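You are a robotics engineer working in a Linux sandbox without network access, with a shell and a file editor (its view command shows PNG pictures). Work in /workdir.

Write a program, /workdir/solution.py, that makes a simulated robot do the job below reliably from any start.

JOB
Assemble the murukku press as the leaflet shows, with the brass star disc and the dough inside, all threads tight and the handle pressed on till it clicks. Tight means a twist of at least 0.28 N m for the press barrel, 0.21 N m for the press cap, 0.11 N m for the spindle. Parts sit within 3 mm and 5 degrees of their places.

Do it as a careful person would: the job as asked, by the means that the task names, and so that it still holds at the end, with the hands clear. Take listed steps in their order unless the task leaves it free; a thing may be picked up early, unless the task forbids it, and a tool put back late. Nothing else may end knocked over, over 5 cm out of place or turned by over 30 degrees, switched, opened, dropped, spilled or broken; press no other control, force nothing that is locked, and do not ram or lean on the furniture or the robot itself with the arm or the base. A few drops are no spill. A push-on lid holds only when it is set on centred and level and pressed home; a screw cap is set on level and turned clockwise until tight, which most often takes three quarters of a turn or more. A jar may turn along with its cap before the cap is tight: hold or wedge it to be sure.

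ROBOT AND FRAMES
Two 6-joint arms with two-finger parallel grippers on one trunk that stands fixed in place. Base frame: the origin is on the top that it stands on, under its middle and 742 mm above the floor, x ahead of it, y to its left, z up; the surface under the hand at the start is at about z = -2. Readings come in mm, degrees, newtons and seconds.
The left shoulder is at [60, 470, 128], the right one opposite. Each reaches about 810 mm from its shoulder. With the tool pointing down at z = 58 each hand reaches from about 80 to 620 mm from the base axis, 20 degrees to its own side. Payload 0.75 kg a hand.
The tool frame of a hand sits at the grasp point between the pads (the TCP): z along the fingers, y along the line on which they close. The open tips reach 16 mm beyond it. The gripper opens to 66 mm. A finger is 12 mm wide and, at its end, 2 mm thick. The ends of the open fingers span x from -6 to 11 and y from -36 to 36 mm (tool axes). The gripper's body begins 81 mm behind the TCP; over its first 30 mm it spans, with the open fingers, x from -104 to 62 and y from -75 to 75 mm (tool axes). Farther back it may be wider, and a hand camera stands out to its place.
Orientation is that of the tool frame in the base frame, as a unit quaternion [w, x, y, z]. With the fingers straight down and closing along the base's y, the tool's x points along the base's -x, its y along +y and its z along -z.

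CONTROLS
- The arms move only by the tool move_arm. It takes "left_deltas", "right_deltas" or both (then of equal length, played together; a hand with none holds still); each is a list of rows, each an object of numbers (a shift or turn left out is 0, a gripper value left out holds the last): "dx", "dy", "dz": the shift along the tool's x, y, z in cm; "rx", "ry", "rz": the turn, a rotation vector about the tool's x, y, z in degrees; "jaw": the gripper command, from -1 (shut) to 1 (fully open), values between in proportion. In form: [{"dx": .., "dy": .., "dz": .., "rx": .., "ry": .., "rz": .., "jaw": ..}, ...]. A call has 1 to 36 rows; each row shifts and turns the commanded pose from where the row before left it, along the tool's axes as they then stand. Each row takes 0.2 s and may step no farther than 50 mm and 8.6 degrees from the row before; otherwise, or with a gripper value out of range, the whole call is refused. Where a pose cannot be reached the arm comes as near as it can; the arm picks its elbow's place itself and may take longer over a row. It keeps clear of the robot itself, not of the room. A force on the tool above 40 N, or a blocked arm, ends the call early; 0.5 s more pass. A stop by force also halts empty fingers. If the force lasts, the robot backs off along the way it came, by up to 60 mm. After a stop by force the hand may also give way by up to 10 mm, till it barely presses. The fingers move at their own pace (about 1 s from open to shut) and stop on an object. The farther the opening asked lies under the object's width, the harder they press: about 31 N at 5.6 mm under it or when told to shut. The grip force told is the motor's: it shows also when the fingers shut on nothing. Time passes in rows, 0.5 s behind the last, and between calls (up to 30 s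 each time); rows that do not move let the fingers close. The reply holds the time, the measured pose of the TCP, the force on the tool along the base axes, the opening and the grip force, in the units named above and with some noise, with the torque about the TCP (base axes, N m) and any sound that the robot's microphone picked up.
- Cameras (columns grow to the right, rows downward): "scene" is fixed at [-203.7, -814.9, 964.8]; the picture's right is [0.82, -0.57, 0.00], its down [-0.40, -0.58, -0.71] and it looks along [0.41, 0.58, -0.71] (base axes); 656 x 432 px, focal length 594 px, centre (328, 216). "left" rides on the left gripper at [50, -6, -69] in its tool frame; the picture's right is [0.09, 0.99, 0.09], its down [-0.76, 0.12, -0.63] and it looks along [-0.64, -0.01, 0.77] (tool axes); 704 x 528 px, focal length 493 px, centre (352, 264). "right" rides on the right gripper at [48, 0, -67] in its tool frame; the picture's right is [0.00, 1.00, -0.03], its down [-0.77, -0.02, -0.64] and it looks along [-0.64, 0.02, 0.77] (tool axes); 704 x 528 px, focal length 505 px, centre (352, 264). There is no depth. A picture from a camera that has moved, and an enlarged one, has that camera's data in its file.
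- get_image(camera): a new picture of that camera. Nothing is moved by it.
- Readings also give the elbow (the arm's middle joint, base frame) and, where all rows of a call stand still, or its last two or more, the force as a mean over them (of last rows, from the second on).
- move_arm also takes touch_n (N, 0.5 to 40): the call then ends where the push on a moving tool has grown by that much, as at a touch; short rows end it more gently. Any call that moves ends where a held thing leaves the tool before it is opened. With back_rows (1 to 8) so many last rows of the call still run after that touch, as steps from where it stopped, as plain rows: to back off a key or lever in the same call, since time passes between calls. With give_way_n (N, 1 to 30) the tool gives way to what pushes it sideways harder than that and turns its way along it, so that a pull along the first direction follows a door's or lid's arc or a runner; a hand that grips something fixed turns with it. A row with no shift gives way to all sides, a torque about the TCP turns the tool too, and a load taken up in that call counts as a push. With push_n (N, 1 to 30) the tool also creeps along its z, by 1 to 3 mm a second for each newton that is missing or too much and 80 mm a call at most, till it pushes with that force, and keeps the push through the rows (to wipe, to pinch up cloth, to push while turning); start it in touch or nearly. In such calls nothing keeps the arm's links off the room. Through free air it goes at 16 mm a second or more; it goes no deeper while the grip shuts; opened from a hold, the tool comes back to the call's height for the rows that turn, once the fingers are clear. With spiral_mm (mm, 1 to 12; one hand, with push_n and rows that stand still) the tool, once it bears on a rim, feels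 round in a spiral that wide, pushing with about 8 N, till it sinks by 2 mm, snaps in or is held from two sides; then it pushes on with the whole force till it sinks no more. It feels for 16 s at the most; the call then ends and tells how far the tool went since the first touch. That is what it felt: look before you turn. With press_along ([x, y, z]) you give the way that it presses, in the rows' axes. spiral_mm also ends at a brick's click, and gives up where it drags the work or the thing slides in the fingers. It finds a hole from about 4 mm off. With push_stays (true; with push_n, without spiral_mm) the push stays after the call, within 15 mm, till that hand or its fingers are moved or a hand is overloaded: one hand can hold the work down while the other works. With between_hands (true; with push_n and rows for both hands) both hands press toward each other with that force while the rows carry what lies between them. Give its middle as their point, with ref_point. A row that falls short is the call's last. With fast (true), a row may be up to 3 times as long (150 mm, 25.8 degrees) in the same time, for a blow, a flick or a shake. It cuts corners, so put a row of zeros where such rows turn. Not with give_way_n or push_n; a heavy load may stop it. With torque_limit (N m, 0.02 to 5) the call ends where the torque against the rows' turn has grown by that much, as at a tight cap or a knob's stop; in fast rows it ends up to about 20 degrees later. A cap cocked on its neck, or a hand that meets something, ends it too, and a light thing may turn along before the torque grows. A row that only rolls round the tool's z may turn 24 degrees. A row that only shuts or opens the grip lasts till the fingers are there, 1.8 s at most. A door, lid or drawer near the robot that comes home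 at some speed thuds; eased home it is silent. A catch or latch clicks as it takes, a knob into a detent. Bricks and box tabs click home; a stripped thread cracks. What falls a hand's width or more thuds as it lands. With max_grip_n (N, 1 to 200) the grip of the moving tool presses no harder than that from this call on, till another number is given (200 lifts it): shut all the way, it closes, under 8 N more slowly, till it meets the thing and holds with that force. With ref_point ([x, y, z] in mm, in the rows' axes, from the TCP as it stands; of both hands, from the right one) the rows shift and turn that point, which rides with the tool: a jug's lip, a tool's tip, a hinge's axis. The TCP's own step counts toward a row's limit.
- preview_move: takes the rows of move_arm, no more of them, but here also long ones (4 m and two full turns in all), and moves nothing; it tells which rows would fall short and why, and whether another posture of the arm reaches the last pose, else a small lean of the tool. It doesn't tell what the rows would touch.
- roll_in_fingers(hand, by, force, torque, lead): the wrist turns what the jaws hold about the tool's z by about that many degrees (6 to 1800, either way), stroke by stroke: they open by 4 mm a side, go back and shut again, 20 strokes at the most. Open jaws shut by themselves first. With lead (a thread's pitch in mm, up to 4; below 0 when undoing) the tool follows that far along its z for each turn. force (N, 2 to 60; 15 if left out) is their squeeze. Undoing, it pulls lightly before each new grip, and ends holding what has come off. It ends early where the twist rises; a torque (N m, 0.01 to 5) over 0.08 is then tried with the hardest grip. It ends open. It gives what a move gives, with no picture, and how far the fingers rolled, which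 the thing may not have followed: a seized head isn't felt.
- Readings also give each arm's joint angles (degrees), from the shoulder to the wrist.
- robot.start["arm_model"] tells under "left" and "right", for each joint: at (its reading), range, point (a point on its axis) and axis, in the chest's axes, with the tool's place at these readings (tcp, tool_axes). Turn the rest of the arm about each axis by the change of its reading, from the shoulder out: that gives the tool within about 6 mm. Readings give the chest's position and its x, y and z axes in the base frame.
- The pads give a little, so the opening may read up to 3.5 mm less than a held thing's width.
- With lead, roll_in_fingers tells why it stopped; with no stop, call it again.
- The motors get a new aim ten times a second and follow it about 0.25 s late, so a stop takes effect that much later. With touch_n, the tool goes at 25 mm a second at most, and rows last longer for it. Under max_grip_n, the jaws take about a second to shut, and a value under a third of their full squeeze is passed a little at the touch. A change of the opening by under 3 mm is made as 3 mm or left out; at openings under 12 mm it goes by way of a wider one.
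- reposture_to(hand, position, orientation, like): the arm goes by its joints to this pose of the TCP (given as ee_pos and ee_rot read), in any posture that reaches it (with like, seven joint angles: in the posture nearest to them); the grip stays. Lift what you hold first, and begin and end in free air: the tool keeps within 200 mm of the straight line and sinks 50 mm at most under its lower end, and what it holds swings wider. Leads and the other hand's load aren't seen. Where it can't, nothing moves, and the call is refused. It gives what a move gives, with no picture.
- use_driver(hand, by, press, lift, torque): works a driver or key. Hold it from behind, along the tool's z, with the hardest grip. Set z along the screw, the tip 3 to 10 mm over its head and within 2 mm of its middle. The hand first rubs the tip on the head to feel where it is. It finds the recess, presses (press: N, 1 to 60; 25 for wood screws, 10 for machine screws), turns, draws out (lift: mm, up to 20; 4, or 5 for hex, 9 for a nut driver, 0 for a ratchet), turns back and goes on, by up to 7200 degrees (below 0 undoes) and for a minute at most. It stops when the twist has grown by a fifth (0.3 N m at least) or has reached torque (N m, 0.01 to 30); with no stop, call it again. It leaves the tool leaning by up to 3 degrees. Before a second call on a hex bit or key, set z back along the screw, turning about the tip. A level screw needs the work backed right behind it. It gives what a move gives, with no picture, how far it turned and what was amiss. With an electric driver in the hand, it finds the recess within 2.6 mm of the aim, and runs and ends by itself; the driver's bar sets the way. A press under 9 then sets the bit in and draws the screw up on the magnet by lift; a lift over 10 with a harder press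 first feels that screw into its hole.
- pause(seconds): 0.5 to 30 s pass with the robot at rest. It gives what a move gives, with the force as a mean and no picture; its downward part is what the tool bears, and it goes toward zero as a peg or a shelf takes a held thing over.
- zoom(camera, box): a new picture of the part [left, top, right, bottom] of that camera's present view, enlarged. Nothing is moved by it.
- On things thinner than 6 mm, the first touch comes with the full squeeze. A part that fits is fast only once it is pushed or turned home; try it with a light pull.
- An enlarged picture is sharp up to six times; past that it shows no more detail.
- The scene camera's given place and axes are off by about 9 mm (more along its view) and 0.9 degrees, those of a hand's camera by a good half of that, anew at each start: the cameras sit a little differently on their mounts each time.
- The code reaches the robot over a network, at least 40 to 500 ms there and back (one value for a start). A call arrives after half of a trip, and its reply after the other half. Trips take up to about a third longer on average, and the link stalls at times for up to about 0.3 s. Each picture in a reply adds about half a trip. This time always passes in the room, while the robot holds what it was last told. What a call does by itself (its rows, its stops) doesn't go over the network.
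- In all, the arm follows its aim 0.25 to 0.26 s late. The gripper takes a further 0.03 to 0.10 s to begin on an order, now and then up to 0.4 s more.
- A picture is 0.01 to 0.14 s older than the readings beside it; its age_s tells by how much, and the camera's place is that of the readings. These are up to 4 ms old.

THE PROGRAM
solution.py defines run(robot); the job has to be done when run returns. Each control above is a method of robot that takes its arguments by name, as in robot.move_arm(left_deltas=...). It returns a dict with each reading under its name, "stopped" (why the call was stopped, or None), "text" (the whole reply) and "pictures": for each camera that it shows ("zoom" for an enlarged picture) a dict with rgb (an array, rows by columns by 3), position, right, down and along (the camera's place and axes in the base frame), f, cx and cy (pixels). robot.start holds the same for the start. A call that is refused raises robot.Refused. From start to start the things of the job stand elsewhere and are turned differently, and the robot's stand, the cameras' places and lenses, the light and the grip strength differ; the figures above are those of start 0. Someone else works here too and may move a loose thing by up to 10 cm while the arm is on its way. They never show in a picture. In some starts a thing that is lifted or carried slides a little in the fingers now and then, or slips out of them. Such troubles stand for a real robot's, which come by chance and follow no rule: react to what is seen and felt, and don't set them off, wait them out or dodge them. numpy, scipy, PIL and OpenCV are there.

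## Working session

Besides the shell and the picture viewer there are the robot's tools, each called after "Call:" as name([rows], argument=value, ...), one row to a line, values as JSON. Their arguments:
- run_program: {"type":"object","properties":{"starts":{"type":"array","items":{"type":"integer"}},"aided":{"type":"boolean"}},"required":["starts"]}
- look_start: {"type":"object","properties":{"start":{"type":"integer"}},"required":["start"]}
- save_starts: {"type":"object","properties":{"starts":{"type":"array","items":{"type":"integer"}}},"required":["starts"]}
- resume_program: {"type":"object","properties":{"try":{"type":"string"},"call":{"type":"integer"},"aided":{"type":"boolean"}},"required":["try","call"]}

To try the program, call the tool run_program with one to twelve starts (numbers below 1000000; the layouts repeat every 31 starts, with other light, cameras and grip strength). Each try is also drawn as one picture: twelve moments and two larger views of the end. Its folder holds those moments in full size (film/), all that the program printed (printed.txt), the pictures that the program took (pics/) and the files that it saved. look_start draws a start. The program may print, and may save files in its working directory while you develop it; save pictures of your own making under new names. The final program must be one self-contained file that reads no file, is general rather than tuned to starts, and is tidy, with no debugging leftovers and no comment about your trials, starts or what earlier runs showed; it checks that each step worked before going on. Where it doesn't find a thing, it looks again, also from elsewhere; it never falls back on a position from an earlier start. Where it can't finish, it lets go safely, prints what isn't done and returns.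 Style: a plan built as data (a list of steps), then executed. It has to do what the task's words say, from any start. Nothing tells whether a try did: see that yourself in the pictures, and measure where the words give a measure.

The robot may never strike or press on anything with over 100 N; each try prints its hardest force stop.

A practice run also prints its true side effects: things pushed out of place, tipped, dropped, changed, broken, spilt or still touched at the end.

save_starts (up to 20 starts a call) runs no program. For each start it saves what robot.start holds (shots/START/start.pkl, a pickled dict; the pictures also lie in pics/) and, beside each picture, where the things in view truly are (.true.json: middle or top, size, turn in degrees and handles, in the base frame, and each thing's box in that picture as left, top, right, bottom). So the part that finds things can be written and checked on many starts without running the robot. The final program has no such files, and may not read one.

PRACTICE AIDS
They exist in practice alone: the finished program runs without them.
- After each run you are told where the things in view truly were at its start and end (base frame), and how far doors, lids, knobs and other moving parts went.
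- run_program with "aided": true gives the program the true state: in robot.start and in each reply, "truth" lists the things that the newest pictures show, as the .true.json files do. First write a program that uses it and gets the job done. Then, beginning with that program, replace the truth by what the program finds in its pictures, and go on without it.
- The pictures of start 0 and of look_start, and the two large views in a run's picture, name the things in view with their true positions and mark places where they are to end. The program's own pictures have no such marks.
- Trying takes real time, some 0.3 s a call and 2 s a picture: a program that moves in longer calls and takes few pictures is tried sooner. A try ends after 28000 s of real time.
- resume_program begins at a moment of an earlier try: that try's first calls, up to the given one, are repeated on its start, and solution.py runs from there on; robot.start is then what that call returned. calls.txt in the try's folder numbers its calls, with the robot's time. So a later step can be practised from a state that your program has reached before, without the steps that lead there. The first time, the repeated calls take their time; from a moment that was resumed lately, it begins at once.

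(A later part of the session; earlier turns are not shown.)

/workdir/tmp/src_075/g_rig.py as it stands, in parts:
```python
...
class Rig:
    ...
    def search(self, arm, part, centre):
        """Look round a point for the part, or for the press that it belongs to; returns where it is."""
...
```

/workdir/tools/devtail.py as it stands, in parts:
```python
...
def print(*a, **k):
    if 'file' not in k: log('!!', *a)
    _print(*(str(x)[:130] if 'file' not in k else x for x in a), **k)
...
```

View /workdir/tmp/m.png

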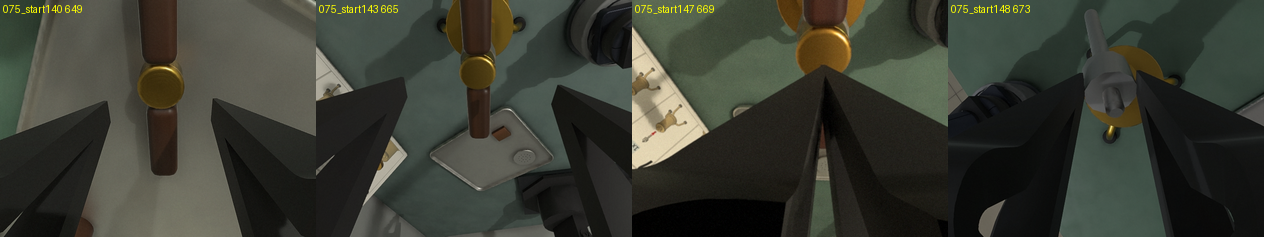

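Call:
run_program(starts=[149,150,151,152,153,154,155,156,157,158,159,160])

```text
start 149: the program ran to its end; ended at 1039 s after 587 calls; force stops 0; side effects: none; picture: runs/076_start149/film.png
truly, at the start (base frame, mm): press tripod middle [327.0, -80.0, 31.0], turned -118.0 degrees; star disc middle [196.0, 194.0, 7.0], turned -119.0 degrees; dough roll middle [299.0, 304.0, 25.0], turned -24.0 degrees; piston middle [230.0, -290.0, 8.0], turned 143.0 degrees; press barrel middle [333.0, 202.0, 39.0], turned -7.0 degrees; press cap middle [376.0, -298.0, 10.0], turned -157.0 degrees; spindle middle [365.0, -402.0, 45.0], turned -21.0 degrees; wooden handle middle [240.0, -387.0, 5.0], turned 178.0 degrees; murukku press leaflet middle [558.0, 3.0, 125.0], turned -85.0 degrees; disc tray middle [260.0, 245.0, -1.0], turned -83.0 degrees; spindle tray middle [303.0, -326.0, 9.0], turned -94.0 degrees; noodle disc middle [187.0, 284.0, 7.0], turned -83.0 degrees
truly, at the end (base frame, mm): press tripod middle [177.0, -99.0, 31.0], turned -125.0 degrees; dough roll middle [163.0, -89.0, 88.0], turned -61.0 degrees; press barrel middle [163.0, -89.0, 102.0], turned 9.0 degrees; press cap middle [163.0, -89.0, 151.0], turned 0.0 degrees; spindle middle [163.0, -89.0, 186.0], turned -131.0 degrees; wooden handle middle [163.0, -89.0, 232.0], turned -103.0 degrees; spindle tray middle [303.0, -326.0, 9.0], turned -94.0 degrees; noodle disc middle [187.0, 284.0, 7.0], turned -83.0 degrees; disc tray middle [260.0, 245.0, -1.0], turned -83.0 degrees; napkin middle [312.0, -590.0, 16.0], its own corners [[311.0, -572.0, -7.0], [309.0, -691.0, 1.0], [347.0, -704.0, -7.0], [379.0, -468.0, -7.0]], 30% lying open; murukku press leaflet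 middle [558.0, 3.0, 125.0], turned -85.0 degrees
The press is assembled.

start 150: the program ran to its end; ended at 1013 s after 634 calls; force stops 0; side effects: none; picture: runs/076_start150/film.png
truly, at the start (base frame, mm): press tripod middle [281.0, -96.0, 33.0], turned 74.0 degrees; star disc middle [235.0, 158.0, 11.0], turned -66.0 degrees; dough roll middle [313.0, 301.0, 28.0], turned -179.0 degrees; press barrel middle [333.0, 226.0, 41.0], turned 61.0 degrees; press cap middle [394.0, -353.0, 14.0], turned -121.0 degrees; spindle middle [412.0, -410.0, 47.0], turned 20.0 degrees; wooden handle middle [317.0, -407.0, 10.0], turned 135.0 degrees; disc tray middle [274.0, 232.0, 4.0], turned -62.0 degrees; murukku press leaflet middle [575.0, -32.0, 130.0], turned -82.0 degrees; noodle disc middle [189.0, 243.0, 11.0], turned -62.0 degrees; spindle tray middle [348.0, -379.0, 13.0], turned -93.0 degrees
truly, at the end (base frame, mm): press tripod middle [162.0, -90.0, 33.0], turned 125.0 degrees; star disc middle [174.0, -81.0, 60.0], turned -153.0 degrees; dough roll middle [175.0, -81.0, 88.0], turned 133.0 degrees; piston middle [176.0, -82.0, 125.0], turned -90.0 degrees; press barrel middle [175.0, -81.0, 101.0], turned 174.0 degrees; press cap middle [175.0, -81.0, 146.0], turned -133.0 degrees; wooden handle middle [175.0, -81.0, 224.0], turned -106.0 degrees; spindle tray middle [348.0, -379.0, 13.0], turned -93.0 degrees; disc tray middle [274.0, 233.0, 4.0], turned -62.0 degrees; noodle disc middle [190.0, 245.0, 11.0], turned -62.0 degrees; napkin middle [360.0, -625.0, 20.0], its own corners [[358.0, -607.0, -2.0], [362.0, -726.0, 6.0], [401.0, -737.0, -2.0], [420.0, -500.0, -2.0]], 30% lying open; murukku press leaflet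 middle [575.0, -32.0, 130.0], turned -82.0 degrees
The press is assembled.

start 151: the program ran to its end; ended at 1100 s after 626 calls; force stops 0; side effects: none; picture: runs/076_start151/film.png
truly, at the start (base frame, mm): press tripod middle [355.0, -61.0, 36.0], turned 1.0 degrees; star disc middle [184.0, 109.0, 10.0], turned 122.0 degrees; dough roll middle [246.0, 257.0, 31.0], turned 106.0 degrees; piston middle [263.0, -279.0, 13.0], turned -135.0 degrees; press barrel middle [286.0, 152.0, 45.0], turned 159.0 degrees; press cap middle [397.0, -267.0, 14.0], turned 32.0 degrees; spindle middle [422.0, -370.0, 52.0], turned -17.0 degrees; wooden handle middle [315.0, -358.0, 10.0], turned -91.0 degrees; disc tray middle [225.0, 179.0, 2.0], turned -66.0 degrees; murukku press leaflet middle [548.0, -16.0, 129.0], turned -78.0 degrees; noodle disc middle [143.0, 200.0, 10.0], turned -66.0 degrees; spindle tray middle [338.0, -320.0, 14.0], turned -85.0 degrees
truly, at the end (base frame, mm): press tripod middle [153.0, -64.0, 36.0], turned 4.0 degrees; star disc middle [154.0, -84.0, 67.0], turned 52.0 degrees; dough roll middle [154.0, -82.0, 98.0], turned 28.0 degrees; piston middle [154.0, -83.0, 141.0], turned -94.0 degrees; press barrel middle [154.0, -83.0, 113.0], turned -93.0 degrees; press cap middle [154.0, -83.0, 164.0], turned -101.0 degrees; spindle middle [154.0, -83.0, 205.0], turned -130.0 degrees; wooden handle middle [154.0, -83.0, 253.0], turned -109.0 degrees; spindle tray middle [338.0, -320.0, 14.0], turned -85.0 degrees; disc tray middle [225.0, 181.0, 2.0], turned -67.0 degrees; noodle disc middle [144.0, 203.0, 10.0], turned -67.0 degrees; napkin middle [375.0, -634.0, 19.0], its own corners [[372.0, -615.0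, -3.0], [384.0, -734.0, 4.0], [423.0, -743.0, -3.0], [427.0, -505.0, -3.0]], 30% lying open; murukku press leaflet middle [548.0, -16.0, 129.0], turned -78.0 degrees
lay the star disc into the ring: the star disc sits askew in the fingers
The press is assembled.

start 152: the program ran to its end; ended at 1543 s after 856 calls; force stops 0; side effects: none; picture: runs/076_start152/film.png
truly, at the start (base frame, mm): press tripod middle [352.0, -25.0, 40.0], turned -10.0 degrees; star disc middle [254.0, 177.0, 12.0], turned 95.0 degrees; dough roll middle [373.0, 271.0, 34.0], turned -42.0 degrees; piston middle [210.0, -237.0, 16.0], turned 107.0 degrees; press barrel middle [402.0, 165.0, 48.0], turned 23.0 degrees; press cap middle [364.0, -276.0, 18.0], turned -6.0 degrees; spindle middle [378.0, -369.0, 56.0], turned 134.0 degrees; wooden handle middle [266.0, -345.0, 13.0], turned -15.0 degrees; disc tray middle [325.0, 223.0, 5.0], turned -91.0 degrees; noodle disc middle [256.0, 274.0, 12.0], turned -91.0 degrees; spindle tray middle [303.0, -304.0, 17.0], turned -95.0 degrees; murukku press leaflet middle [583.0, -61.0, 131.0], turned -88.0 degrees
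truly, at the end (base frame, mm): press tripod middle [157.0, -80.0, 40.0], turned -28.0 degrees; dough roll middle [147.0, -97.0, 104.0], turned -94.0 degrees; press barrel middle [148.0, -97.0, 118.0], turned 91.0 degrees; press cap middle [148.0, -97.0, 171.0], turned -162.0 degrees; spindle middle [148.0, -97.0, 213.0], turned 14.0 degrees; wooden handle middle [148.0, -97.0, 262.0], turned 76.0 degrees; spindle tray middle [303.0, -304.0, 17.0], turned -95.0 degrees; noodle disc middle [256.0, 274.0, 12.0], turned -91.0 degrees; disc tray middle [325.0, 223.0, 5.0], turned -91.0 degrees; napkin middle [304.0, -599.0, 22.0], its own corners [[305.0, -581.0, -1.0], [295.0, -699.0, 7.0], [331.0, -715.0, -1.0], [379.0, -482.0, -1.0]], 30% lying open; murukku press leaflet middle [583.0, -61.0, 131.0], turned -88.0 degrees
lay the star disc into the ring: the press has been moved
set the spindle into the cap: the spindle does not find its place on the cap
The press is assembled.

start 153: the program ran to its end; ended at 930 s after 545 calls; force stops 0; side effects: none; picture: runs/076_start153/film.png
truly, at the start (base frame, mm): press tripod middle [309.0, -99.0, 38.0], turned 154.0 degrees; star disc middle [299.0, 147.0, 9.0], turned 55.0 degrees; dough roll middle [432.0, 253.0, 31.0], turned 145.0 degrees; piston middle [213.0, -340.0, 14.0], turned -101.0 degrees; press barrel middle [434.0, 123.0, 46.0], turned 147.0 degrees; press cap middle [370.0, -290.0, 15.0], turned -39.0 degrees; spindle middle [432.0, -384.0, 53.0], turned 113.0 degrees; wooden handle middle [296.0, -410.0, 10.0], turned -170.0 degrees; disc tray middle [365.0, 196.0, 2.0], turned -94.0 degrees; noodle disc middle [303.0, 250.0, 9.0], turned -94.0 degrees; spindle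 tray middle [323.0, -362.0, 15.0], turned -76.0 degrees; murukku press leaflet middle [616.0, -141.0, 129.0], turned -89.0 degrees
truly, at the end (base frame, mm): press tripod middle [163.0, -103.0, 38.0], turned -124.0 degrees; dough roll middle [148.0, -93.0, 100.0], turned 93.0 degrees; press barrel middle [148.0, -92.0, 115.0], turned -171.0 degrees; press cap middle [148.0, -92.0, 168.0], turned 83.0 degrees; spindle middle [148.0, -92.0, 207.0], turned -14.0 degrees; wooden handle middle [148.0, -92.0, 256.0], turned -103.0 degrees; spindle tray middle [323.0, -362.0, 15.0], turned -76.0 degrees; noodle disc middle [303.0, 250.0, 9.0], turned -94.0 degrees; disc tray middle [365.0, 196.0, 2.0], turned -94.0 degrees; napkin middle [313.0, -673.0, 19.0], its own corners [[314.0, -654.0, -3.0], [299.0, -773.0, 5.0], [335.0, -790.0, -3.0], [392.0, -559.0, -3.0]], 30% lying open; murukku press leaflet middle [616.0, -141.0, 129.0], turned -89.0 degrees
The press is assembled.

start 154: the program ran to its end; ended at 1018 s after 626 calls; force stops 0; side effects: none; picture: runs/076_start154/film.png
truly, at the start (base frame, mm): press tripod middle [305.0, -48.0, 40.0], turned 28.0 degrees; star disc middle [172.0, 153.0, 13.0], turned 104.0 degrees; dough roll middle [313.0, 256.0, 34.0], turned 109.0 degrees; piston middle [207.0, -270.0, 16.0], turned 137.0 degrees; press barrel middle [324.0, 155.0, 48.0], turned 176.0 degrees; press cap middle [365.0, -251.0, 18.0], turned -164.0 degrees; spindle middle [403.0, -367.0, 55.0], turned -121.0 degrees; wooden handle middle [263.0, -390.0, 13.0], turned 155.0 degrees; disc tray middle [233.0, 211.0, 5.0], turned -81.0 degrees; murukku press leaflet middle [552.0, -13.0, 132.0], turned -80.0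 degrees; spindle tray middle [316.0, -320.0, 17.0], turned -82.0 degrees; noodle disc middle [153.0, 248.0, 13.0], turned -81.0 degrees
truly, at the end (base frame, mm): press tripod middle [152.0, -69.0, 40.0], turned -9.0 degrees; dough roll middle [149.0, -89.0, 102.0], turned 72.0 degrees; press barrel middle [149.0, -88.0, 117.0], turned -30.0 degrees; press cap middle [149.0, -88.0, 169.0], turned 11.0 degrees; spindle middle [149.0, -88.0, 209.0], turned -39.0 degrees; wooden handle middle [149.0, -88.0, 258.0], turned -104.0 degrees; spindle tray middle [316.0, -320.0, 17.0], turned -82.0 degrees; disc tray middle [233.0, 211.0, 5.0], turned -81.0 degrees; noodle disc middle [153.0, 248.0, 13.0], turned -81.0 degrees; napkin middle [353.0, -624.0, 22.0], its own corners [[351.0, -605.0, 0.0], [358.0, -724.0, 7.0], [397.0, -734.0, 0.0], [410.0, -497.0, 0.0]], 30% lying open; murukku press leaflet middle [552.0, -13.0, 132.0], turned -80.0 degrees
The press is assembled.

start 155: the program ran to its end; ended at 955 s after 551 calls; force stops 0; side effects: none; picture: runs/076_start155/film.png
truly, at the start (base frame, mm): press tripod middle [327.0, -34.0, 33.0], turned -82.0 degrees; star disc middle [309.0, 179.0, 12.0], turned -117.0 degrees; dough roll middle [423.0, 260.0, 29.0], turned 95.0 degrees; piston middle [220.0, -301.0, 13.0], turned 76.0 degrees; press barrel middle [435.0, 182.0, 41.0], turned 63.0 degrees; press cap middle [393.0, -322.0, 14.0], turned 6.0 degrees; spindle middle [354.0, -408.0, 47.0], turned 29.0 degrees; wooden handle middle [257.0, -385.0, 10.0], turned 164.0 degrees; disc tray middle [380.0, 222.0, 4.0], turned -97.0 degrees; noodle disc middle [316.0, 280.0, 12.0], turned -97.0 degrees; spindle tray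 middle [303.0, -367.0, 13.0], turned -97.0 degrees; murukku press leaflet middle [626.0, -109.0, 130.0], turned -94.0 degrees
truly, at the end (base frame, mm): press tripod middle [184.0, -77.0, 33.0], turned -117.0 degrees; dough roll middle [169.0, -71.0, 88.0], turned 55.0 degrees; press barrel middle [169.0, -70.0, 101.0], turned -160.0 degrees; press cap middle [169.0, -70.0, 146.0], turned -70.0 degrees; spindle middle [169.0, -70.0, 182.0], turned 65.0 degrees; noodle disc middle [318.0, 281.0, 12.0], turned -97.0 degrees; spindle tray middle [303.0, -367.0, 13.0], turned -97.0 degrees; disc tray middle [381.0, 223.0, 4.0], turned -97.0 degrees; napkin middle [293.0, -615.0, 21.0], its own corners [[296.0, -596.0, -2.0], [274.0, -713.0, 6.0], [309.0, -733.0, -2.0], [380.0, -505.0, -2.0]], 30% lying open; murukku press leaflet middle [626.0, -109.0, 130.0], turned -94.0 degrees
The press is assembled.

start 156: the program ran to its end; ended at 1223 s after 688 calls; force stops 0; side effects: none; picture: runs/076_start156/film.png
truly, at the start (base frame, mm): press tripod middle [355.0, -84.0, 38.0], turned -176.0 degrees; star disc middle [206.0, 141.0, 11.0], turned -94.0 degrees; dough roll middle [324.0, 274.0, 32.0], turned 118.0 degrees; piston middle [262.0, -307.0, 14.0], turned 114.0 degrees; press barrel middle [358.0, 149.0, 46.0], turned -129.0 degrees; press cap middle [396.0, -261.0, 15.0], turned -37.0 degrees; spindle middle [422.0, -353.0, 53.0], turned -115.0 degrees; wooden handle middle [325.0, -392.0, 10.0], turned -136.0 degrees; disc tray middle [262.0, 205.0, 3.0], turned -77.0 degrees; noodle disc middle [181.0, 241.0, 11.0], turned -77.0 degrees; murukku press leaflet middle [573.0, -53.0, 129.0], turned -79.0 degrees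; spindle tray middle [332.0, -344.0, 15.0], turned -72.0 degrees
truly, at the end (base frame, mm): press tripod middle [162.0, -99.0, 38.0], turned -119.0 degrees; dough roll middle [144.0, -91.0, 100.0], turned 72.0 degrees; piston middle [146.0, -90.0, 144.0], turned 106.0 degrees; press barrel middle [145.0, -89.0, 115.0], turned 6.0 degrees; press cap middle [145.0, -89.0, 167.0], turned 46.0 degrees; spindle middle [145.0, -89.0, 209.0], turned 150.0 degrees; wooden handle middle [145.0, -89.0, 258.0], turned -103.0 degrees; spindle tray middle [332.0, -344.0, 15.0], turned -72.0 degrees; noodle disc middle [181.0, 241.0, 11.0], turned -77.0 degrees; disc tray middle [262.0, 205.0, 3.0], turned -77.0 degrees; napkin middle [404.0, -633.0, 19.0], its own corners [[401.0, -614.0, -3.0], [415.0, -733.0, 5.0], [454.0, -741.0, -3.0], [454.0, -503.0, -3.0]], 30% lying open; murukku press leaflet middle [573.0, -53.0, 129.0], turned -79.0 degrees
set the barrel into the ring: stopped in row 13 (left hand): the held thing left the tool; the commanded pose is now the measured one
set the barrel into the ring: the barrel does not sit right
lay the piston on the dough: stopped in row 5 (right hand): the held thing left the tool; the commanded pose is now the measured one
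The press is assembled.

start 157: the program ran to its end; ended at 1121 s after 598 calls; force stops 0; side effects: none; picture: runs/076_start157/film.png
truly, at the start (base frame, mm): press tripod middle [351.0, -43.0, 29.0], turned -161.0 degrees; star disc middle [242.0, 211.0, 5.0], turned 101.0 degrees; dough roll middle [367.0, 288.0, 24.0], turned 29.0 degrees; piston middle [285.0, -291.0, 7.0], turned 103.0 degrees; press barrel middle [366.0, 183.0, 37.0], turned -47.0 degrees; press cap middle [419.0, -227.0, 9.0], turned 124.0 degrees; spindle middle [458.0, -344.0, 44.0], turned -40.0 degrees; wooden handle middle [320.0, -383.0, 4.0], turned -164.0 degrees; disc tray middle [315.0, 259.0, -2.0], turned -93.0 degrees; spindle tray middle [373.0, -309.0, 8.0], turned -76.0 degrees; noodle disc middle [243.0, 313.0, 5.0], turned -93.0 degrees; murukku press leaflet middle [604.0, 23.0, 124.0], turned -84.0 degrees
truly, at the end (base frame, mm): press tripod middle [173.0, -98.0, 29.0], turned -124.0 degrees; star disc middle [158.0, -89.0, 58.0], turned 63.0 degrees; dough roll middle [159.0, -90.0, 88.0], turned -15.0 degrees; piston middle [158.0, -88.0, 128.0], turned 137.0 degrees; press barrel middle [158.0, -88.0, 101.0], turned -77.0 degrees; press cap middle [158.0, -88.0, 150.0], turned -173.0 degrees; spindle middle [158.0, -88.0, 188.0], turned -10.0 degrees; wooden handle middle [158.0, -88.0, 233.0], turned -105.0 degrees; noodle disc middle [243.0, 313.0, 5.0], turned -93.0 degrees; disc tray middle [315.0, 259.0, -2.0], turned -93.0 degrees; spindle tray middle [372.0, -309.0, 8.0], turned -76.0 degrees; napkin middle [359.0, -570.0, 14.0], its own corners [[359.0, -552.0, -8.0], [357.0, -671.0, 0.0], [395.0, -684.0, -8.0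], [426.0, -448.0, -8.0]], 30% lying open
The press is assembled.

start 158: the program ran to its end; ended at 1048 s after 611 calls; force stops 0; side effects: none; picture: runs/076_start158/film.png
truly, at the start (base frame, mm): press tripod middle [298.0, 23.0, 36.0], turned 18.0 degrees; star disc middle [253.0, 236.0, 12.0], turned 86.0 degrees; dough roll middle [394.0, 338.0, 31.0], turned -29.0 degrees; piston middle [261.0, -207.0, 14.0], turned 161.0 degrees; press barrel middle [388.0, 225.0, 44.0], turned -60.0 degrees; press cap middle [396.0, -216.0, 16.0], turned -165.0 degrees; spindle middle [376.0, -309.0, 50.0], turned -6.0 degrees; wooden handle middle [265.0, -310.0, 11.0], turned -174.0 degrees; disc tray middle [323.0, 282.0, 5.0], turned -98.0 degrees; spindle tray middle [337.0, -253.0, 15.0], turned -94.0 degrees; noodle disc middle [264.0, 344.0, 12.0], turned -98.0 degrees; murukku press leaflet middle [627.0, 47.0, 132.0], turned -87.0 degrees
truly, at the end (base frame, mm): press tripod middle [164.0, -66.0, 36.0], turned 19.0 degrees; dough roll middle [170.0, -81.0, 92.0], turned -95.0 degrees; piston middle [170.0, -82.0, 131.0], turned 180.0 degrees; press barrel middle [170.0, -82.0, 106.0], turned 50.0 degrees; press cap middle [170.0, -82.0, 153.0], turned 93.0 degrees; spindle middle [170.0, -82.0, 190.0], turned -46.0 degrees; wooden handle middle [170.0, -82.0, 234.0], turned -106.0 degrees; noodle disc middle [264.0, 344.0, 12.0], turned -98.0 degrees; disc tray middle [323.0, 282.0, 5.0], turned -98.0 degrees; spindle tray middle [336.0, -253.0, 15.0], turned -94.0 degrees; napkin middle [356.0, -536.0, 22.0], its own corners [[356.0, -517.0, -1.0], [349.0, -636.0, 7.0], [386.0, -650.0, -1.0], [428.0, -416.0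, -1.0]], 30% lying open
set the cap on the barrel: the cap does not find its place on the barrel
The press is assembled.

start 159: the program ran to its end; ended at 1149 s after 597 calls; force stops 0; side effects: none; picture: runs/076_start159/film.png
truly, at the start (base frame, mm): press tripod middle [414.0, 16.0, 39.0], turned 159.0 degrees; star disc middle [295.0, 317.0, 10.0], turned -117.0 degrees; dough roll middle [438.0, 355.0, 32.0], turned -128.0 degrees; piston middle [220.0, -182.0, 15.0], turned -51.0 degrees; press barrel middle [425.0, 256.0, 47.0], turned -96.0 degrees; press cap middle [406.0, -185.0, 16.0], turned -42.0 degrees; spindle middle [368.0, -309.0, 54.0], turned -69.0 degrees; wooden handle middle [255.0, -295.0, 11.0], turned 153.0 degrees; disc tray middle [379.0, 348.0, 3.0], turned -107.0 degrees; noodle disc middle [328.0, 418.0, 10.0], turned -107.0 degrees; spindle tray middle [321.0, -241.0, 16.0], turned -96.0 degrees; murukku press leaflet middle [633.0, 139.0, 130.0], turned -94.0 degrees
truly, at the end (base frame, mm): press tripod middle [136.0, -99.0, 39.0], turned 156.0 degrees; star disc middle [145.0, -82.0, 70.0], turned -163.0 degrees; dough roll middle [144.0, -82.0, 102.0], turned 163.0 degrees; piston middle [145.0, -82.0, 145.0], turned -29.0 degrees; press barrel middle [144.0, -81.0, 117.0], turned -156.0 degrees; press cap middle [144.0, -81.0, 169.0], turned -21.0 degrees; spindle middle [144.0, -81.0, 210.0], turned -102.0 degrees; wooden handle middle [144.0, -81.0, 260.0], turned -103.0 degrees; noodle disc middle [328.0, 418.0, 10.0], turned -107.0 degrees; spindle tray middle [321.0, -241.0, 16.0], turned -96.0 degrees; disc tray middle [379.0, 348.0, 3.0], turned -107.0 degrees; napkin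 middle [294.0, -513.0, 20.0], its own corners [[296.0, -494.0, -2.0], [276.0, -612.0, 6.0], [311.0, -630.0, -2.0], [378.0, -402.0, -2.0]], 30% lying open; murukku press leaflet middle [633.0, 139.0, 130.0], turned -94.0 degrees
stand the tripod within reach: the tripod does not stand where it should
The press is assembled.

start 160: the program ran to its end; ended at 1035 s after 614 calls; force stops 0; side effects: none; picture: runs/076_start160/film.png
truly, at the start (base frame, mm): press tripod middle [287.0, -35.0, 35.0], turned 105.0 degrees; star disc middle [210.0, 192.0, 9.0], turned 79.0 degrees; dough roll middle [310.0, 312.0, 29.0], turned -138.0 degrees; piston middle [228.0, -250.0, 11.0], turned -80.0 degrees; press barrel middle [341.0, 196.0, 43.0], turned -174.0 degrees; press cap middle [379.0, -209.0, 13.0], turned -63.0 degrees; spindle middle [386.0, -292.0, 50.0], turned 133.0 degrees; wooden handle middle [263.0, -344.0, 8.0], turned -149.0 degrees; disc tray middle [275.0, 244.0, 1.0], turned -88.0 degrees; murukku press leaflet middle [552.0, 43.0, 127.0], turned -89.0 degrees; noodle disc middle [205.0, 296.0, 9.0], turned -88.0 degrees; spindle tray middle [309.0, -276.0, 12.0], turned -76.0 degrees
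truly, at the end (base frame, mm): press tripod middle [136.0, -94.0, 35.0], turned 127.0 degrees; dough roll middle [151.0, -84.0, 97.0], turned 144.0 degrees; piston middle [152.0, -83.0, 139.0], turned -55.0 degrees; press barrel middle [151.0, -83.0, 111.0], turned -118.0 degrees; press cap middle [151.0, -83.0, 162.0], turned -3.0 degrees; spindle middle [151.0, -83.0, 203.0], turned 45.0 degrees; wooden handle middle [151.0, -83.0, 251.0], turned -104.0 degrees; noodle disc middle [205.0, 296.0, 9.0], turned -88.0 degrees; spindle tray middle [309.0, -276.0, 12.0], turned -76.0 degrees; disc tray middle [275.0, 244.0, 1.0], turned -88.0 degrees; napkin middle [304.0, -591.0, 18.0], its own corners [[304.0, -573.0, -5.0], [298.0, -692.0, 3.0], [335.0, -706.0, -5.0], [375.0, -472.0, -5.0]], 30% lying open; murukku press leaflet middle [552.0, 43.0, 127.0], turned -89.0 degrees
lay the star disc into the ring: the star disc does not sit right
lay the star disc into the ring: the fingers have missed the star disc
set the barrel into the ring: stopped in row 9 (left hand): the held thing left the tool; the commanded pose is now the measured one
The press is assembled.
```

```bash
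cd /workdir && python - <<'E'
import glob,re,numpy as np
rows=[]
for f in sorted(glob.glob('runs/0[4-7]*/log.txt')):
    s=open(f).read()
    m=re.search(r'===== 10 .*?(===== 11|\Z)',s,re.S)
    if not m: continue
    b=m[0]; pre=s[:m.start()]
    I=re.findall(r'INSPECT spindle proud (\S+).*?truth \(\(?\w*\(?\[(.*?)\]',b); P=re.findall(r'INSPECT spindle proud (\S+)',pre)
    st=re.findall(r'STROKE (\d) (-?\d+)\.\.(-?\d+)',b); sc=re.findall(r' s ([\d.]+) table',s)
    C=re.findall(r'INSPECT cap proud (\S+)',pre)
    if I and P: print(f[5:-8],'scale',sc[-1],'cap',C[-1:],'loose',P[-1],'end',I[-1][0],'turns %.2f'%(sum(int(b)-int(a) for _,a,b in st)/360))
E
```

```text
057_start53 scale 1.058 cap ['0.57'] loose 1.03 end 1.42 turns 0.00
057_start57 scale 0.923 cap ['0.32'] loose 0.47 end 0.11 turns 0.00
057_start60 scale 1.062 cap ['0.54'] loose -5.36 end -1.27 turns 0.00
057_start63 scale 1.062 cap ['-1.27'] loose -4.57 end 0.89 turns 0.00
057_start64 scale 0.984 cap ['-0.01'] loose -5.60 end 0.83 turns 0.00
057_start65 scale 0.955 cap ['-0.01'] loose -4.95 end -0.83 turns 0.00
057_start66 scale 1.065 cap ['-0.09'] loose 0.23 end 0.90 turns 0.00
057_start67 scale 1.043 cap ['-0.45'] loose -5.03 end -0.07 turns 0.00
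057_start68 scale 1.029 cap ['-0.48'] loose -1.09 end 0.35 turns 0.00
057_start69 scale 1.029 cap ['0.31'] loose -0.28 end 0.63 turns 0.00
057_start70 scale 0.967 cap ['-0.28'] loose -1.31 end 0.97 turns 0.00
061_start74 scale 1.074 cap ['0.00'] loose -3.74 end 0.76 turns 0.00
061_start75 scale 0.993 cap ['-0.73'] loose -0.92 end 0.82 turns 0.00
061_start79 scale 1.046 cap ['-0.83'] loose 1.17 end 0.93 turns 0.00
061_start82 scale 1.075 cap ['0.39'] loose -2.77 end 0.85 turns 0.00
061_start83 scale 1.076 cap ['0.46'] loose -4.52 end 1.03 turns 0.00
062_start84 scale 1.059 cap ['-0.05'] loose 0.60 end 0.81 turns 0.00
062_start85 scale 1.016 cap ['0.23'] loose 0.75 end 0.83 turns 0.00
062_start86 scale 1.008 cap ['0.08'] loose -4.73 end 0.82 turns 0.00
062_start87 scale 0.980 cap ['0.18'] loose -1.33 end 0.53 turns 0.00
062_start88 scale 0.923 cap ['0.09'] loose 0.04 end -0.61 turns 0.00
062_start89 scale 1.047 cap ['-0.72'] loose -4.46 end 0.88 turns 0.00
062_start90 scale 1.072 cap ['0.27'] loose 1.87 end 0.14 turns 0.00
062_start91 scale 1.063 cap ['0.62'] loose -5.89 end 1.02 turns 0.00
062_start92 scale 1.057 cap ['-0.71'] loose -2.85 end 0.69 turns 0.00
062_start93 scale 0.922 cap ['-0.09'] loose -4.42 end -0.77 turns 0.00
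062_start94 scale 1.063 cap ['-0.86'] loose -5.54 end 0.38 turns 0.00
062_start95 scale 0.983 cap ['-0.38'] loose -5.66 end 1.22 turns 0.00
068_start108 scale 0.942 cap ['0.04'] loose -0.89 end -1.28 turns 4.27
068_start109 scale 1.039 cap ['-0.20'] loose 0.11 end 0.56 turns 3.98
068_start110 scale 1.047 cap ['-0.29'] loose 0.99 end 0.32 turns 4.04
068_start112 scale 0.943 cap ['-0.43'] loose -0.58 end -1.91 turns 4.42
068_start113 scale 1.074 cap ['0.05'] loose -2.79 end 0.39 turns 3.33
068_start114 scale 1.076 cap ['-1.48'] loose -5.29 end 0.22 turns 2.96
073_start128 scale 1.065 cap ['0.22'] loose 0.51 end 1.11 turns 3.84
073_start130 scale 1.028 cap ['-0.24'] loose -1.40 end -1.06 turns 4.08
073_start132 scale 0.967 cap ['-0.06'] loose -1.81 end 0.92 turns 3.57
073_start133 scale 0.957 cap ['0.61'] loose -0.22 end 0.77 turns 3.72
073_start135 scale 1.078 cap ['0.08'] loose -1.82 end 1.11 turns 3.49
074_start131 scale 1.028 cap ['0.47'] loose 0.09 end 1.11 turns 3.88
074_start136 scale 1.075 cap ['-0.31'] loose -4.91 end -0.02 turns 3.10
```

View /workdir/runs/076_start155/film.png

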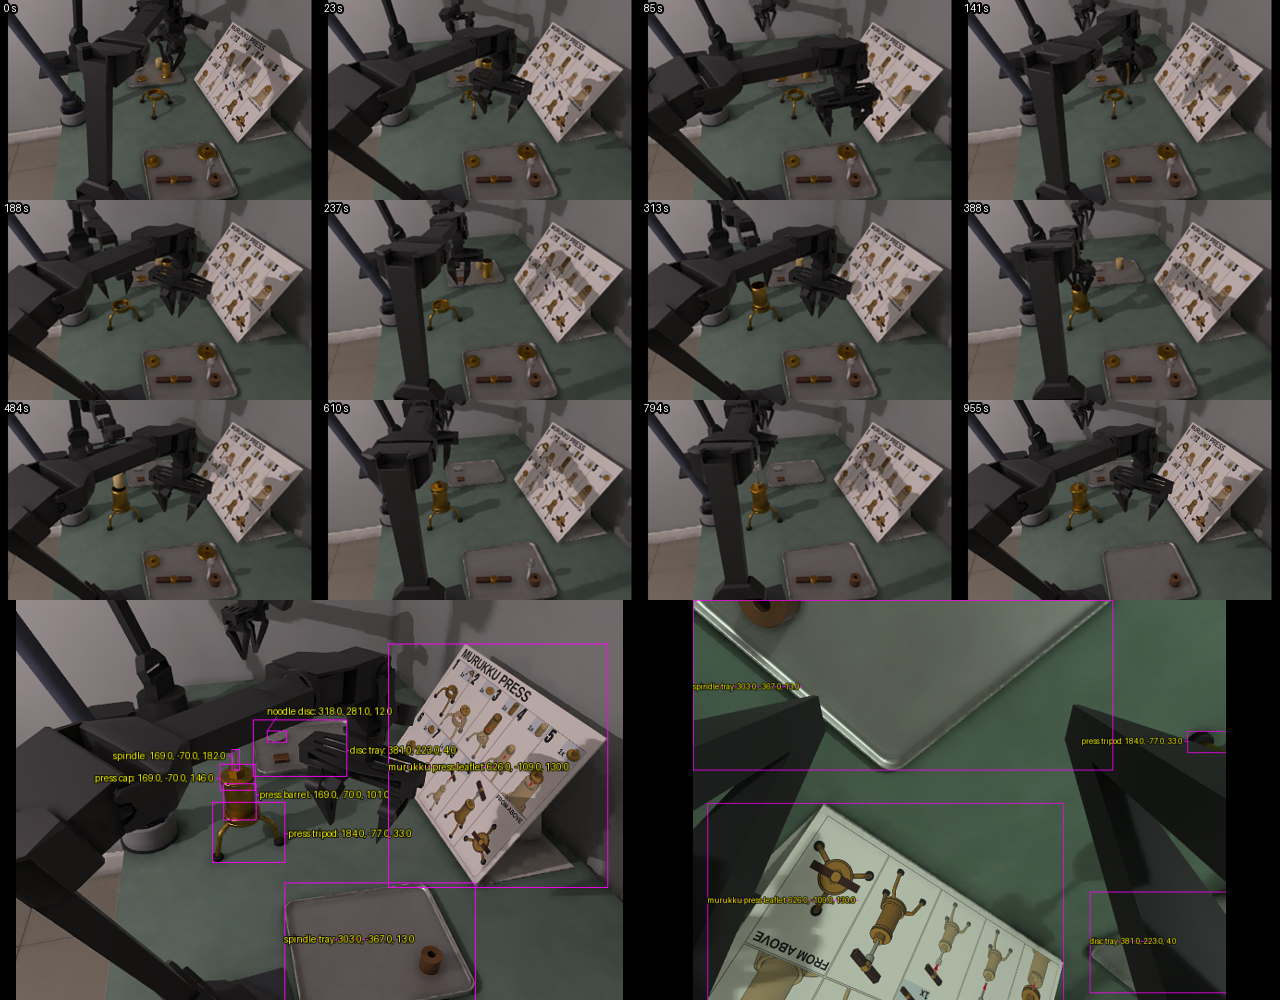

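```bash
cd /workdir && for r in 068_start112 068_start108 073_start130 068_start109 068_start110 068_start113 068_start114 073_start128 073_start132 073_start133 073_start135 074_start131 074_start136; do echo "== $r"; awk '/===== 10/,/===== 11/' runs/$r/log.txt | grep "STROKE\|INSPECT\|FRIC" | tail -3 | sed 's/\[[^]]*\] \[/[/' | cut -c1-200; done
```

```text
== 068_start112
  STROKE 0 -158..149 [-0.4   0.15 -4.19] 21.5 .06 .06 .07 .01 .07 .04 .06 .07 .04 .04 .05
  STROKE 2 -151..-96 [-0.61  1.09 -3.24] 21.7 .03 .29
  INSPECT spindle proud -1.91 tilt 0.2 [153.6  -57.87 131.44] moved [ 1.49 -0.16] vs truth (array([-4.43,  1.27,  0.44]), 0) tripod yaw 163.0
== 068_start108
  STROKE 0 -159..149 [ 0.04  0.09 -4.43] 21.6 .03 .07 .09 .03 .06 .04 .04 .01 .04 .03 .03
  STROKE 2 -151..155 [ 0.32 -0.7  -6.97] 21.6 .02 .07 .01 .04 .04 .05 .08 .03 .07 .09 .31
  INSPECT spindle proud -1.28 tilt 0.2 [167.49 -81.85 132.19] moved [-0.71 -0.52] vs truth (array([-3.37, -2.78,  0.19]), 0) tripod yaw -22.0
== 073_start130
  STROKE 0 -161..147 [ 0.04  0.32 -4.51] 23.5 .06 .04 .04 .06 .06 .06 -.01 .05 .05 .04 .02
  STROKE 3 -154..82 [-0.48 -0.12 -5.79] 23.8 .07 .03 .02 .02 .03 .04 .05 .17 .30 m.15 .42
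  INSPECT spindle proud -1.06 tilt 0.2 [157.27 -84.2  144.8 ] moved [-0.24 -1.67] vs truth (array([8.27, 1.96, 1.8 ]), 0) tripod yaw 139.0
== 068_start109
  STROKE 0 -152..162 [ 1.11  0.04 -4.75] 23.8 .06 .12 .04 .07 .03 .04 .06 .02 .04 .04 .03 .03
  STROKE 2 -153..14 [ 0.65  0.55 -3.08] 23.8 .04 .04 .05 .07 .03 .23 m.22
  INSPECT spindle proud 0.56 tilt 0.2 [139.05 -72.16 153.46] moved [-0.05 -0.49] vs truth (array([-2.05, -1.01,  1.46]), 0) tripod yaw 39.0
== 068_start110
  STROKE 0 -165..171 [-0.15  0.05 -5.23] 24.1 .04 .02 .03 .05 .05 .01 .03 .06 .05 .03 .05 .03
  STROKE 2 -159..35 [-0.19 -0.09 -4.06] 24.5 .05 .04 .03 -.04 .06 .08 .27
  INSPECT spindle proud 0.32 tilt 0.4 [155.61 -82.6  150.5 ] moved [ 0.69 -0.58] vs truth (array([ 4.56, -0.28,  0.5 ]), 0) tripod yaw 39.0
== 068_start113
  STROKE 0 -160..148 [ 0.4   0.22 -5.08] 24.8 .05 .01 .03 .07 .03 .03 .04 .07 .05 .02 .02
  STROKE 2 -153..-99 [-1.95  0.09 -1.42] 24.9 .01 .44
  INSPECT spindle proud 0.39 tilt 0.1 [149.04 -91.16 159.63] moved [1.01 0.19] vs truth (array([ 0.1 , -2.17, -0.37]), 0) tripod yaw -124.0
== 068_start114
  STROKE 0 -165..171 [ 0.66  0.21 -5.74] 24.9 .01 .10 .08 .05 .08 .08 .04 .06 .04 .03 .03 .09
  STROKE 2 -159..-49 [ 0.2   0.42 -2.33] 25.2 .04 .06 .02 .32
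  INSPECT spindle proud 0.22 tilt 0.4 [138.13 -62.87 154.18] moved [ 0.21 -0.18] vs truth (array([1.06, 0.46, 1.18]), 0) tripod yaw 146.0
== 073_start128
  STROKE 0 -157..151 [-0.4   0.07 -5.33] 24.6 .08 .07 .02 .08 .02 .04 .02 .04 .06 .01 .05
  STROKE 2 -164..58 [-0.85  0.36 -4.64] 24.8 .05 .06 .05 .06 .03 .09 .07 .31
  INSPECT spindle proud 1.11 tilt 0.4 [130.6  -88.82 159.56] moved [ 0.81 -0.04] vs truth (array([-0.74,  1.35,  1.56]), 0) tripod yaw 180.0
== 073_start132
  STROKE 0 -159..148 [ 0.15  0.19 -4.8 ] 22.3 .04 .05 .07 .03 .01 .05 .04 .07 .04 .06 .06
  STROKE 2 -152..-125 [-0.74  0.35 -1.11] 22.1 .25 m.23
  INSPECT spindle proud 0.92 tilt 0.1 [166.01 -75.44 139.5 ] moved [0.43 0.85] vs truth (array([-1.92,  0.54,  1.5 ]), 0) tripod yaw 138.0
== 073_start133
  STROKE 0 -152..155 [ 0.63 -0.17 -4.33] 21.8 .07 .05 .03 .02 -.00 -.00 .02 .03 .05 .03 .04
  STROKE 2 -160..-50 [ 0.12  0.57 -2.09] 21.8 .04 .07 .06 .33
  INSPECT spindle proud 0.77 tilt 0.7 [158.57 -86.31 137.6 ] moved [-0.71  0.17] vs truth (array([-2.81, -1.38,  1.6 ]), 0) tripod yaw -10.0
== 073_start135
  STROKE 0 -159..149 [ 0.24  0.06 -5.6 ] 24.9 .02 .05 .03 .08 .03 .05 .03 .05 .09 .06 .04
  STROKE 2 -152..-126 [-1.25  0.74 -1.17] 25.1 .38
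  INSPECT spindle proud 1.11 tilt 0.3 [150.84 -97.13 157.35] moved [1.44 0.46] vs truth (array([1.75, 1.09, 1.35]), 0) tripod yaw -2.0
== 074_start131
  STROKE 0 -152..156 [-0.08  0.05 -4.96] 23.5 .00 .08 .01 .01 .03 .03 .04 .08 .04 .04 .03
  STROKE 2 -160..6 [ 0.14 -0.31 -3.1 ] 23.8 .03 .03 .01 .00 .05 .36
  INSPECT spindle proud 1.11 tilt 0.2 [152.78 -84.04 150.2 ] moved [ 0.57 -0.08] vs truth (array([ 2.66, -2.89,  0.2 ]), 0) tripod yaw 120.0
== 074_start136
  STROKE 0 -164..150 [ 0.45  0.27 -5.15] 24.9 .11 .07 .05 .11 .10 .10 .09 .06 .06 .07 .06 .10 .06 .07 .04
  STROKE 2 -150..23 [-0.09  0.04 -3.7 ] 25.2 .08 .11 .05 .08 .08 .07 .42
  INSPECT spindle proud -0.02 tilt 0.3 [128.64 -88.31 158.31] moved [0.03 0.77] vs truth (array([1.83, 3.51, 1.31]), 0) tripod yaw 177.0
```

```bash
cd /workdir && ls dev; grep -n "STROKE" -B8 -A4 dev/*.py | head -60 | cut -c1-220; sed -n 178,216p src/b_shapes.py
```

```text
drop.py
drop2.py
drop3.py
glide.py
lib2.py
mast.py
p1.py
s1.py
s10.py
s11.py
s12.py
s2.py
s3.py
s4.py
s5.py
s6.py
s7.py
s8.py
s9.py
short.py
sunk.py
t1.py
t2.py
tight.py
dev/lib2.py-61-        back=60*np.floor((170-arm.q[5])/60)
dev/lib2.py-62-        sg=np.sign(arm.axes[5]@arm.home_pose[:3,2])
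dev/lib2.py-63-        back=60*np.floor((170+sg*arm.q[5])/60)
dev/lib2.py-64-        if back>0: qroll(arm,-back,20)
dev/lib2.py-65-        arm.set_opening(0,**opt);arm.command([arm.q-arm.sag+f*bear(arm,push) for f in(.5,1)]);D=[]
dev/lib2.py-66-        for i in range(stroke//chunk):
dev/lib2.py-67-            D.append(qroll(arm,chunk))
dev/lib2.py-68-            if D[-1]>lim: break
dev/lib2.py:69:        log('STROKE',np.array(D),arm.tool[:3,3],arm.opening)
dev/lib2.py-70-        arm.look();truth(rig,part.name,'tripod')
dev/lib2.py-71-        if D[-1]>lim: return True
dev/lib2.py-72-        arm.command([arm.q-arm.sag]*2);arm.set_opening(wide)
dev/lib2.py-73-def resync(arm):
--
dev/lib2.py-84-        back=step*np.floor((170+arm.q[5])/step)
dev/lib2.py-85-        base=qroll(arm,-back)+0.15 if back>0 else -arm.sag[5]
dev/lib2.py-86-        log('before grip',arm.tool[:3,3]-G[:3,3],base)
dev/lib2.py-87-        arm.set_opening(0,**opt);free=arm.aim.copy();rest=arm.aim-arm.drive*arm.lag;arm.command([rest+f*bear(arm,push) for f in(.5,1)]);D=[];P=[]
dev/lib2.py-88-        for i in range(stroke//chunk):
dev/lib2.py-89-            D.append(qroll(arm,chunk,15)-base);P.append(apply(arm.tool,(0,0,10)))
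dev/lib2.py-90-            if D[-1]>lim: break
dev/lib2.py-91-        axis=np.mean(P,0);z-=pitch*len(D)*chunk/360
dev/lib2.py:92:        log('STROKE',np.array(D),axis,P[-1][2]-P[0][2],arm.opening,arm.reading('ft_torque'))
dev/lib2.py-93-        arm.look();truth(rig,part.name,'tripod')
dev/lib2.py-94-        if D[-1]>lim: return True
dev/lib2.py-95-        arm.command([np.r_[free[:5],arm.aim[5]]]*2);arm.set_opening(wide)
dev/lib2.py-96-SPH=Part("spindle", [Tube(0, 4.85, 0, 35, "os"),Tube(0, 4.85, 35, 69.2, "s"), Tube(0, 11.8, 69.2, 85.2, "oOs"),Tube(0, 3.45, 85.2, 95, "s")], [],0, 12.0, 98.0, 4.0, "steel", (8.0, 85.2))
--
dev/s10.py-61-        back=60*np.floor((170-arm.q[5])/60)
dev/s10.py-62-        sg=np.sign(arm.axes[5]@arm.home_pose[:3,2])
dev/s10.py-63-        back=60*np.floor((170+sg*arm.q[5])/60)
dev/s10.py-64-        if back>0: qroll(arm,-back,20)
dev/s10.py-65-        arm.set_opening(0,**opt);arm.command([arm.q-arm.sag+f*bear(arm,push) for f in(.5,1)]);D=[]
dev/s10.py-66-        for i in range(stroke//chunk):
dev/s10.py-67-            D.append(qroll(arm,chunk))
dev/s10.py-68-            if D[-1]>lim: break
dev/s10.py:69:        log('STROKE',np.array(D),arm.tool[:3,3],arm.opening)
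dev/s10.py-70-        arm.look();truth(rig,part.name,'tripod')
dev/s10.py-71-        if D[-1]>lim: return True
dev/s10.py-72-        arm.command([arm.q-arm.sag]*2);arm.set_opening(wide)
dev/s10.py-73-def resync(arm):
--
dev/s10.py-84-        back=step*np.floor((170+arm.q[5])/step)
dev/s10.py-85-        base=qroll(arm,-back)+0.15 if back>0 else -arm.sag[5]
dev/s10.py-86-        log('before grip',arm.tool[:3,3]-G[:3,3],base)
dev/s10.py-87-        arm.set_opening(0,**opt);free=arm.aim.copy();rest=arm.aim-arm.drive*arm.lag;arm.command([rest+f*bear(arm,push) for f in(.5,1)]);D=[];P=[]
dev/s10.py-88-        for i in range(stroke//chunk):
dev/s10.py-89-            D.append(qroll(arm,chunk,15)-base);P.append(apply(arm.tool,(0,0,10)))
dev/s10.py-90-            if D[-1]>lim: break
dev/s10.py-91-        axis=np.mean(P,0);z-=pitch*len(D)*chunk/360
dev/s10.py:92:        log('STROKE',np.array(D),axis,P[-1][2]-P[0][2],arm.opening,arm.reading('ft_torque'))
dev/s10.py-93-        arm.look();truth(rig,part.name,'tripod')
dev/s10.py-94-        if D[-1]>lim: return True
dev/s10.py-95-        arm.command([np.r_[free[:5],arm.aim[5]]]*2);arm.set_opening(wide)
dev/s10.py-96-SPH=Part("spindle", [Tube(0, 4.85, 0, 35, "os"),Tube(0, 4.85, 35, 69.2, "s"), Tube(0, 11.8, 69.2, 85.2, "oOs"),Tube(0, 3.45, 85.2, 95, "s")], [],0, 12.0, 98.0, 4.0, "steel", (8.0, 85.2))
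--
dev/s11.py-61-        back=60*np.floor((170-arm.q[5])/60)
dev/s11.py-62-        sg=np.sign(arm.axes[5]@arm.home_pose[:3,2])
dev/s11.py-63-        back=60*np.floor((170+sg*arm.q[5])/60)
dev/s11.py-64-        if back>0: qroll(arm,-back,20)
TRIPOD = Part(
    "tripod", [Tube(28.9, 36.0, 60.7, 76.5, "oOI"), Tube(20.95, 28.9, 60.7, 65.4, "iI")],
    [solid for leg in LEGS for solid in (
        Tube(0, FOOT_RADIUS, 0, 7.1, "O", 0.6, FOOT_CIRCLE * toward(leg)),
        Rod(39.7 * toward(leg) + 62.2 * UP, 54.8 * toward(leg) + 55.6 * UP, 4.75),
        Rod(60.3 * toward(leg) + 47 * UP, 70.9 * toward(leg) + 12 * UP, 4.75))],
    120, 36.0, 76.5, 0.0, "brass", (32.5, 76.5), faint=0.1)
DISC = Part(
    "star disc", [Tube(0, 27.5, 0, 2.8, "O")],
    [Star(11.5 * toward(a) + 2.8 * UP, 6.8, 3.25, 0) for a in (0, 120, 240)],
    120, 27.5, 2.8, 12.2, "brass", (23.0, 2.8))
BARREL = Part(
    "barrel", [Tube(24.8, 27.95, 0, 85.2, "oOIs")], [],
    0, 28.0, 85.2, 4.0, "brass", (26.3, 85.2), lying=(28.0, 90))
DOUGH = Part(
    "dough", [Tube(0, 21.5, 0, 55, "oOs", 4.8), Tube(0, 18.5, 55, 58.0, "O")], [],
    0, 21.5, 58.0, 4.0, "dough", (12.0, 57.5), lying=(21.5, 90), faint=0.06)
PISTON = Part(
    "piston", [Tube(0, 24.2, 0, 7.1, "oO"), Tube(0, 8.9, 7.1, 21.9, "oOs")], [],
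    0, 24.2, 24.0, 4.0, "brass", (17.0, 7.1))
CAP = Part(
    "cap", [Tube(0, 31.7, 0, 11.5, "oO", 0.7), Tube(5.25, 13.0, 11.5, 27.1, "I")],
    [Prism(6, 16.1, 11.5, 27.1, 30)],
    60, 32.0, 27.1, 4.0, "brass", (24.0, 11.5))
SPINDLE = Part(
    "spindle", [Tube(0, 4.85, 35, 69.2, "s"), Tube(0, 11.8, 69.2, 85.2, "oOs"),
                Tube(0, 3.45, 85.2, 95, "s")], [],
    0, 12.0, 98.0, 4.0, "steel", (8.0, 85.2), lying=(4.85, 84.3), faint=0.12)
HANDLE = Part(
    "handle", [Tube(0, 10.7, 0, 16.9, "O")],
    [Block((33.1 * end, 0, 8.65), (22.7, 7.7, 8.65), 4.3) for end in (1, -1)],
    180, 56.0, 18.0, 4.0, "brass", (6.0, 17.5))
PARTS = (TRIPOD, DISC, BARREL, DOUGH, PISTON, CAP, SPINDLE, HANDLE)
AS_HELD = {     # what shows of these parts from close by, in the fingers
    SPINDLE: replace(SPINDLE, round_solids=[Tube(0, 4.85, 0, 35, "os"), *SPINDLE.round_solids]),
    HANDLE: replace(HANDLE, round_solids=[Tube(0, 10.8, 0, 17.5, "O", 1.7)], period=0),
}

FINGERTIP = np.array([3.2, 0.0, 16.0])      # middle of the fingers' ends, tool frame
```

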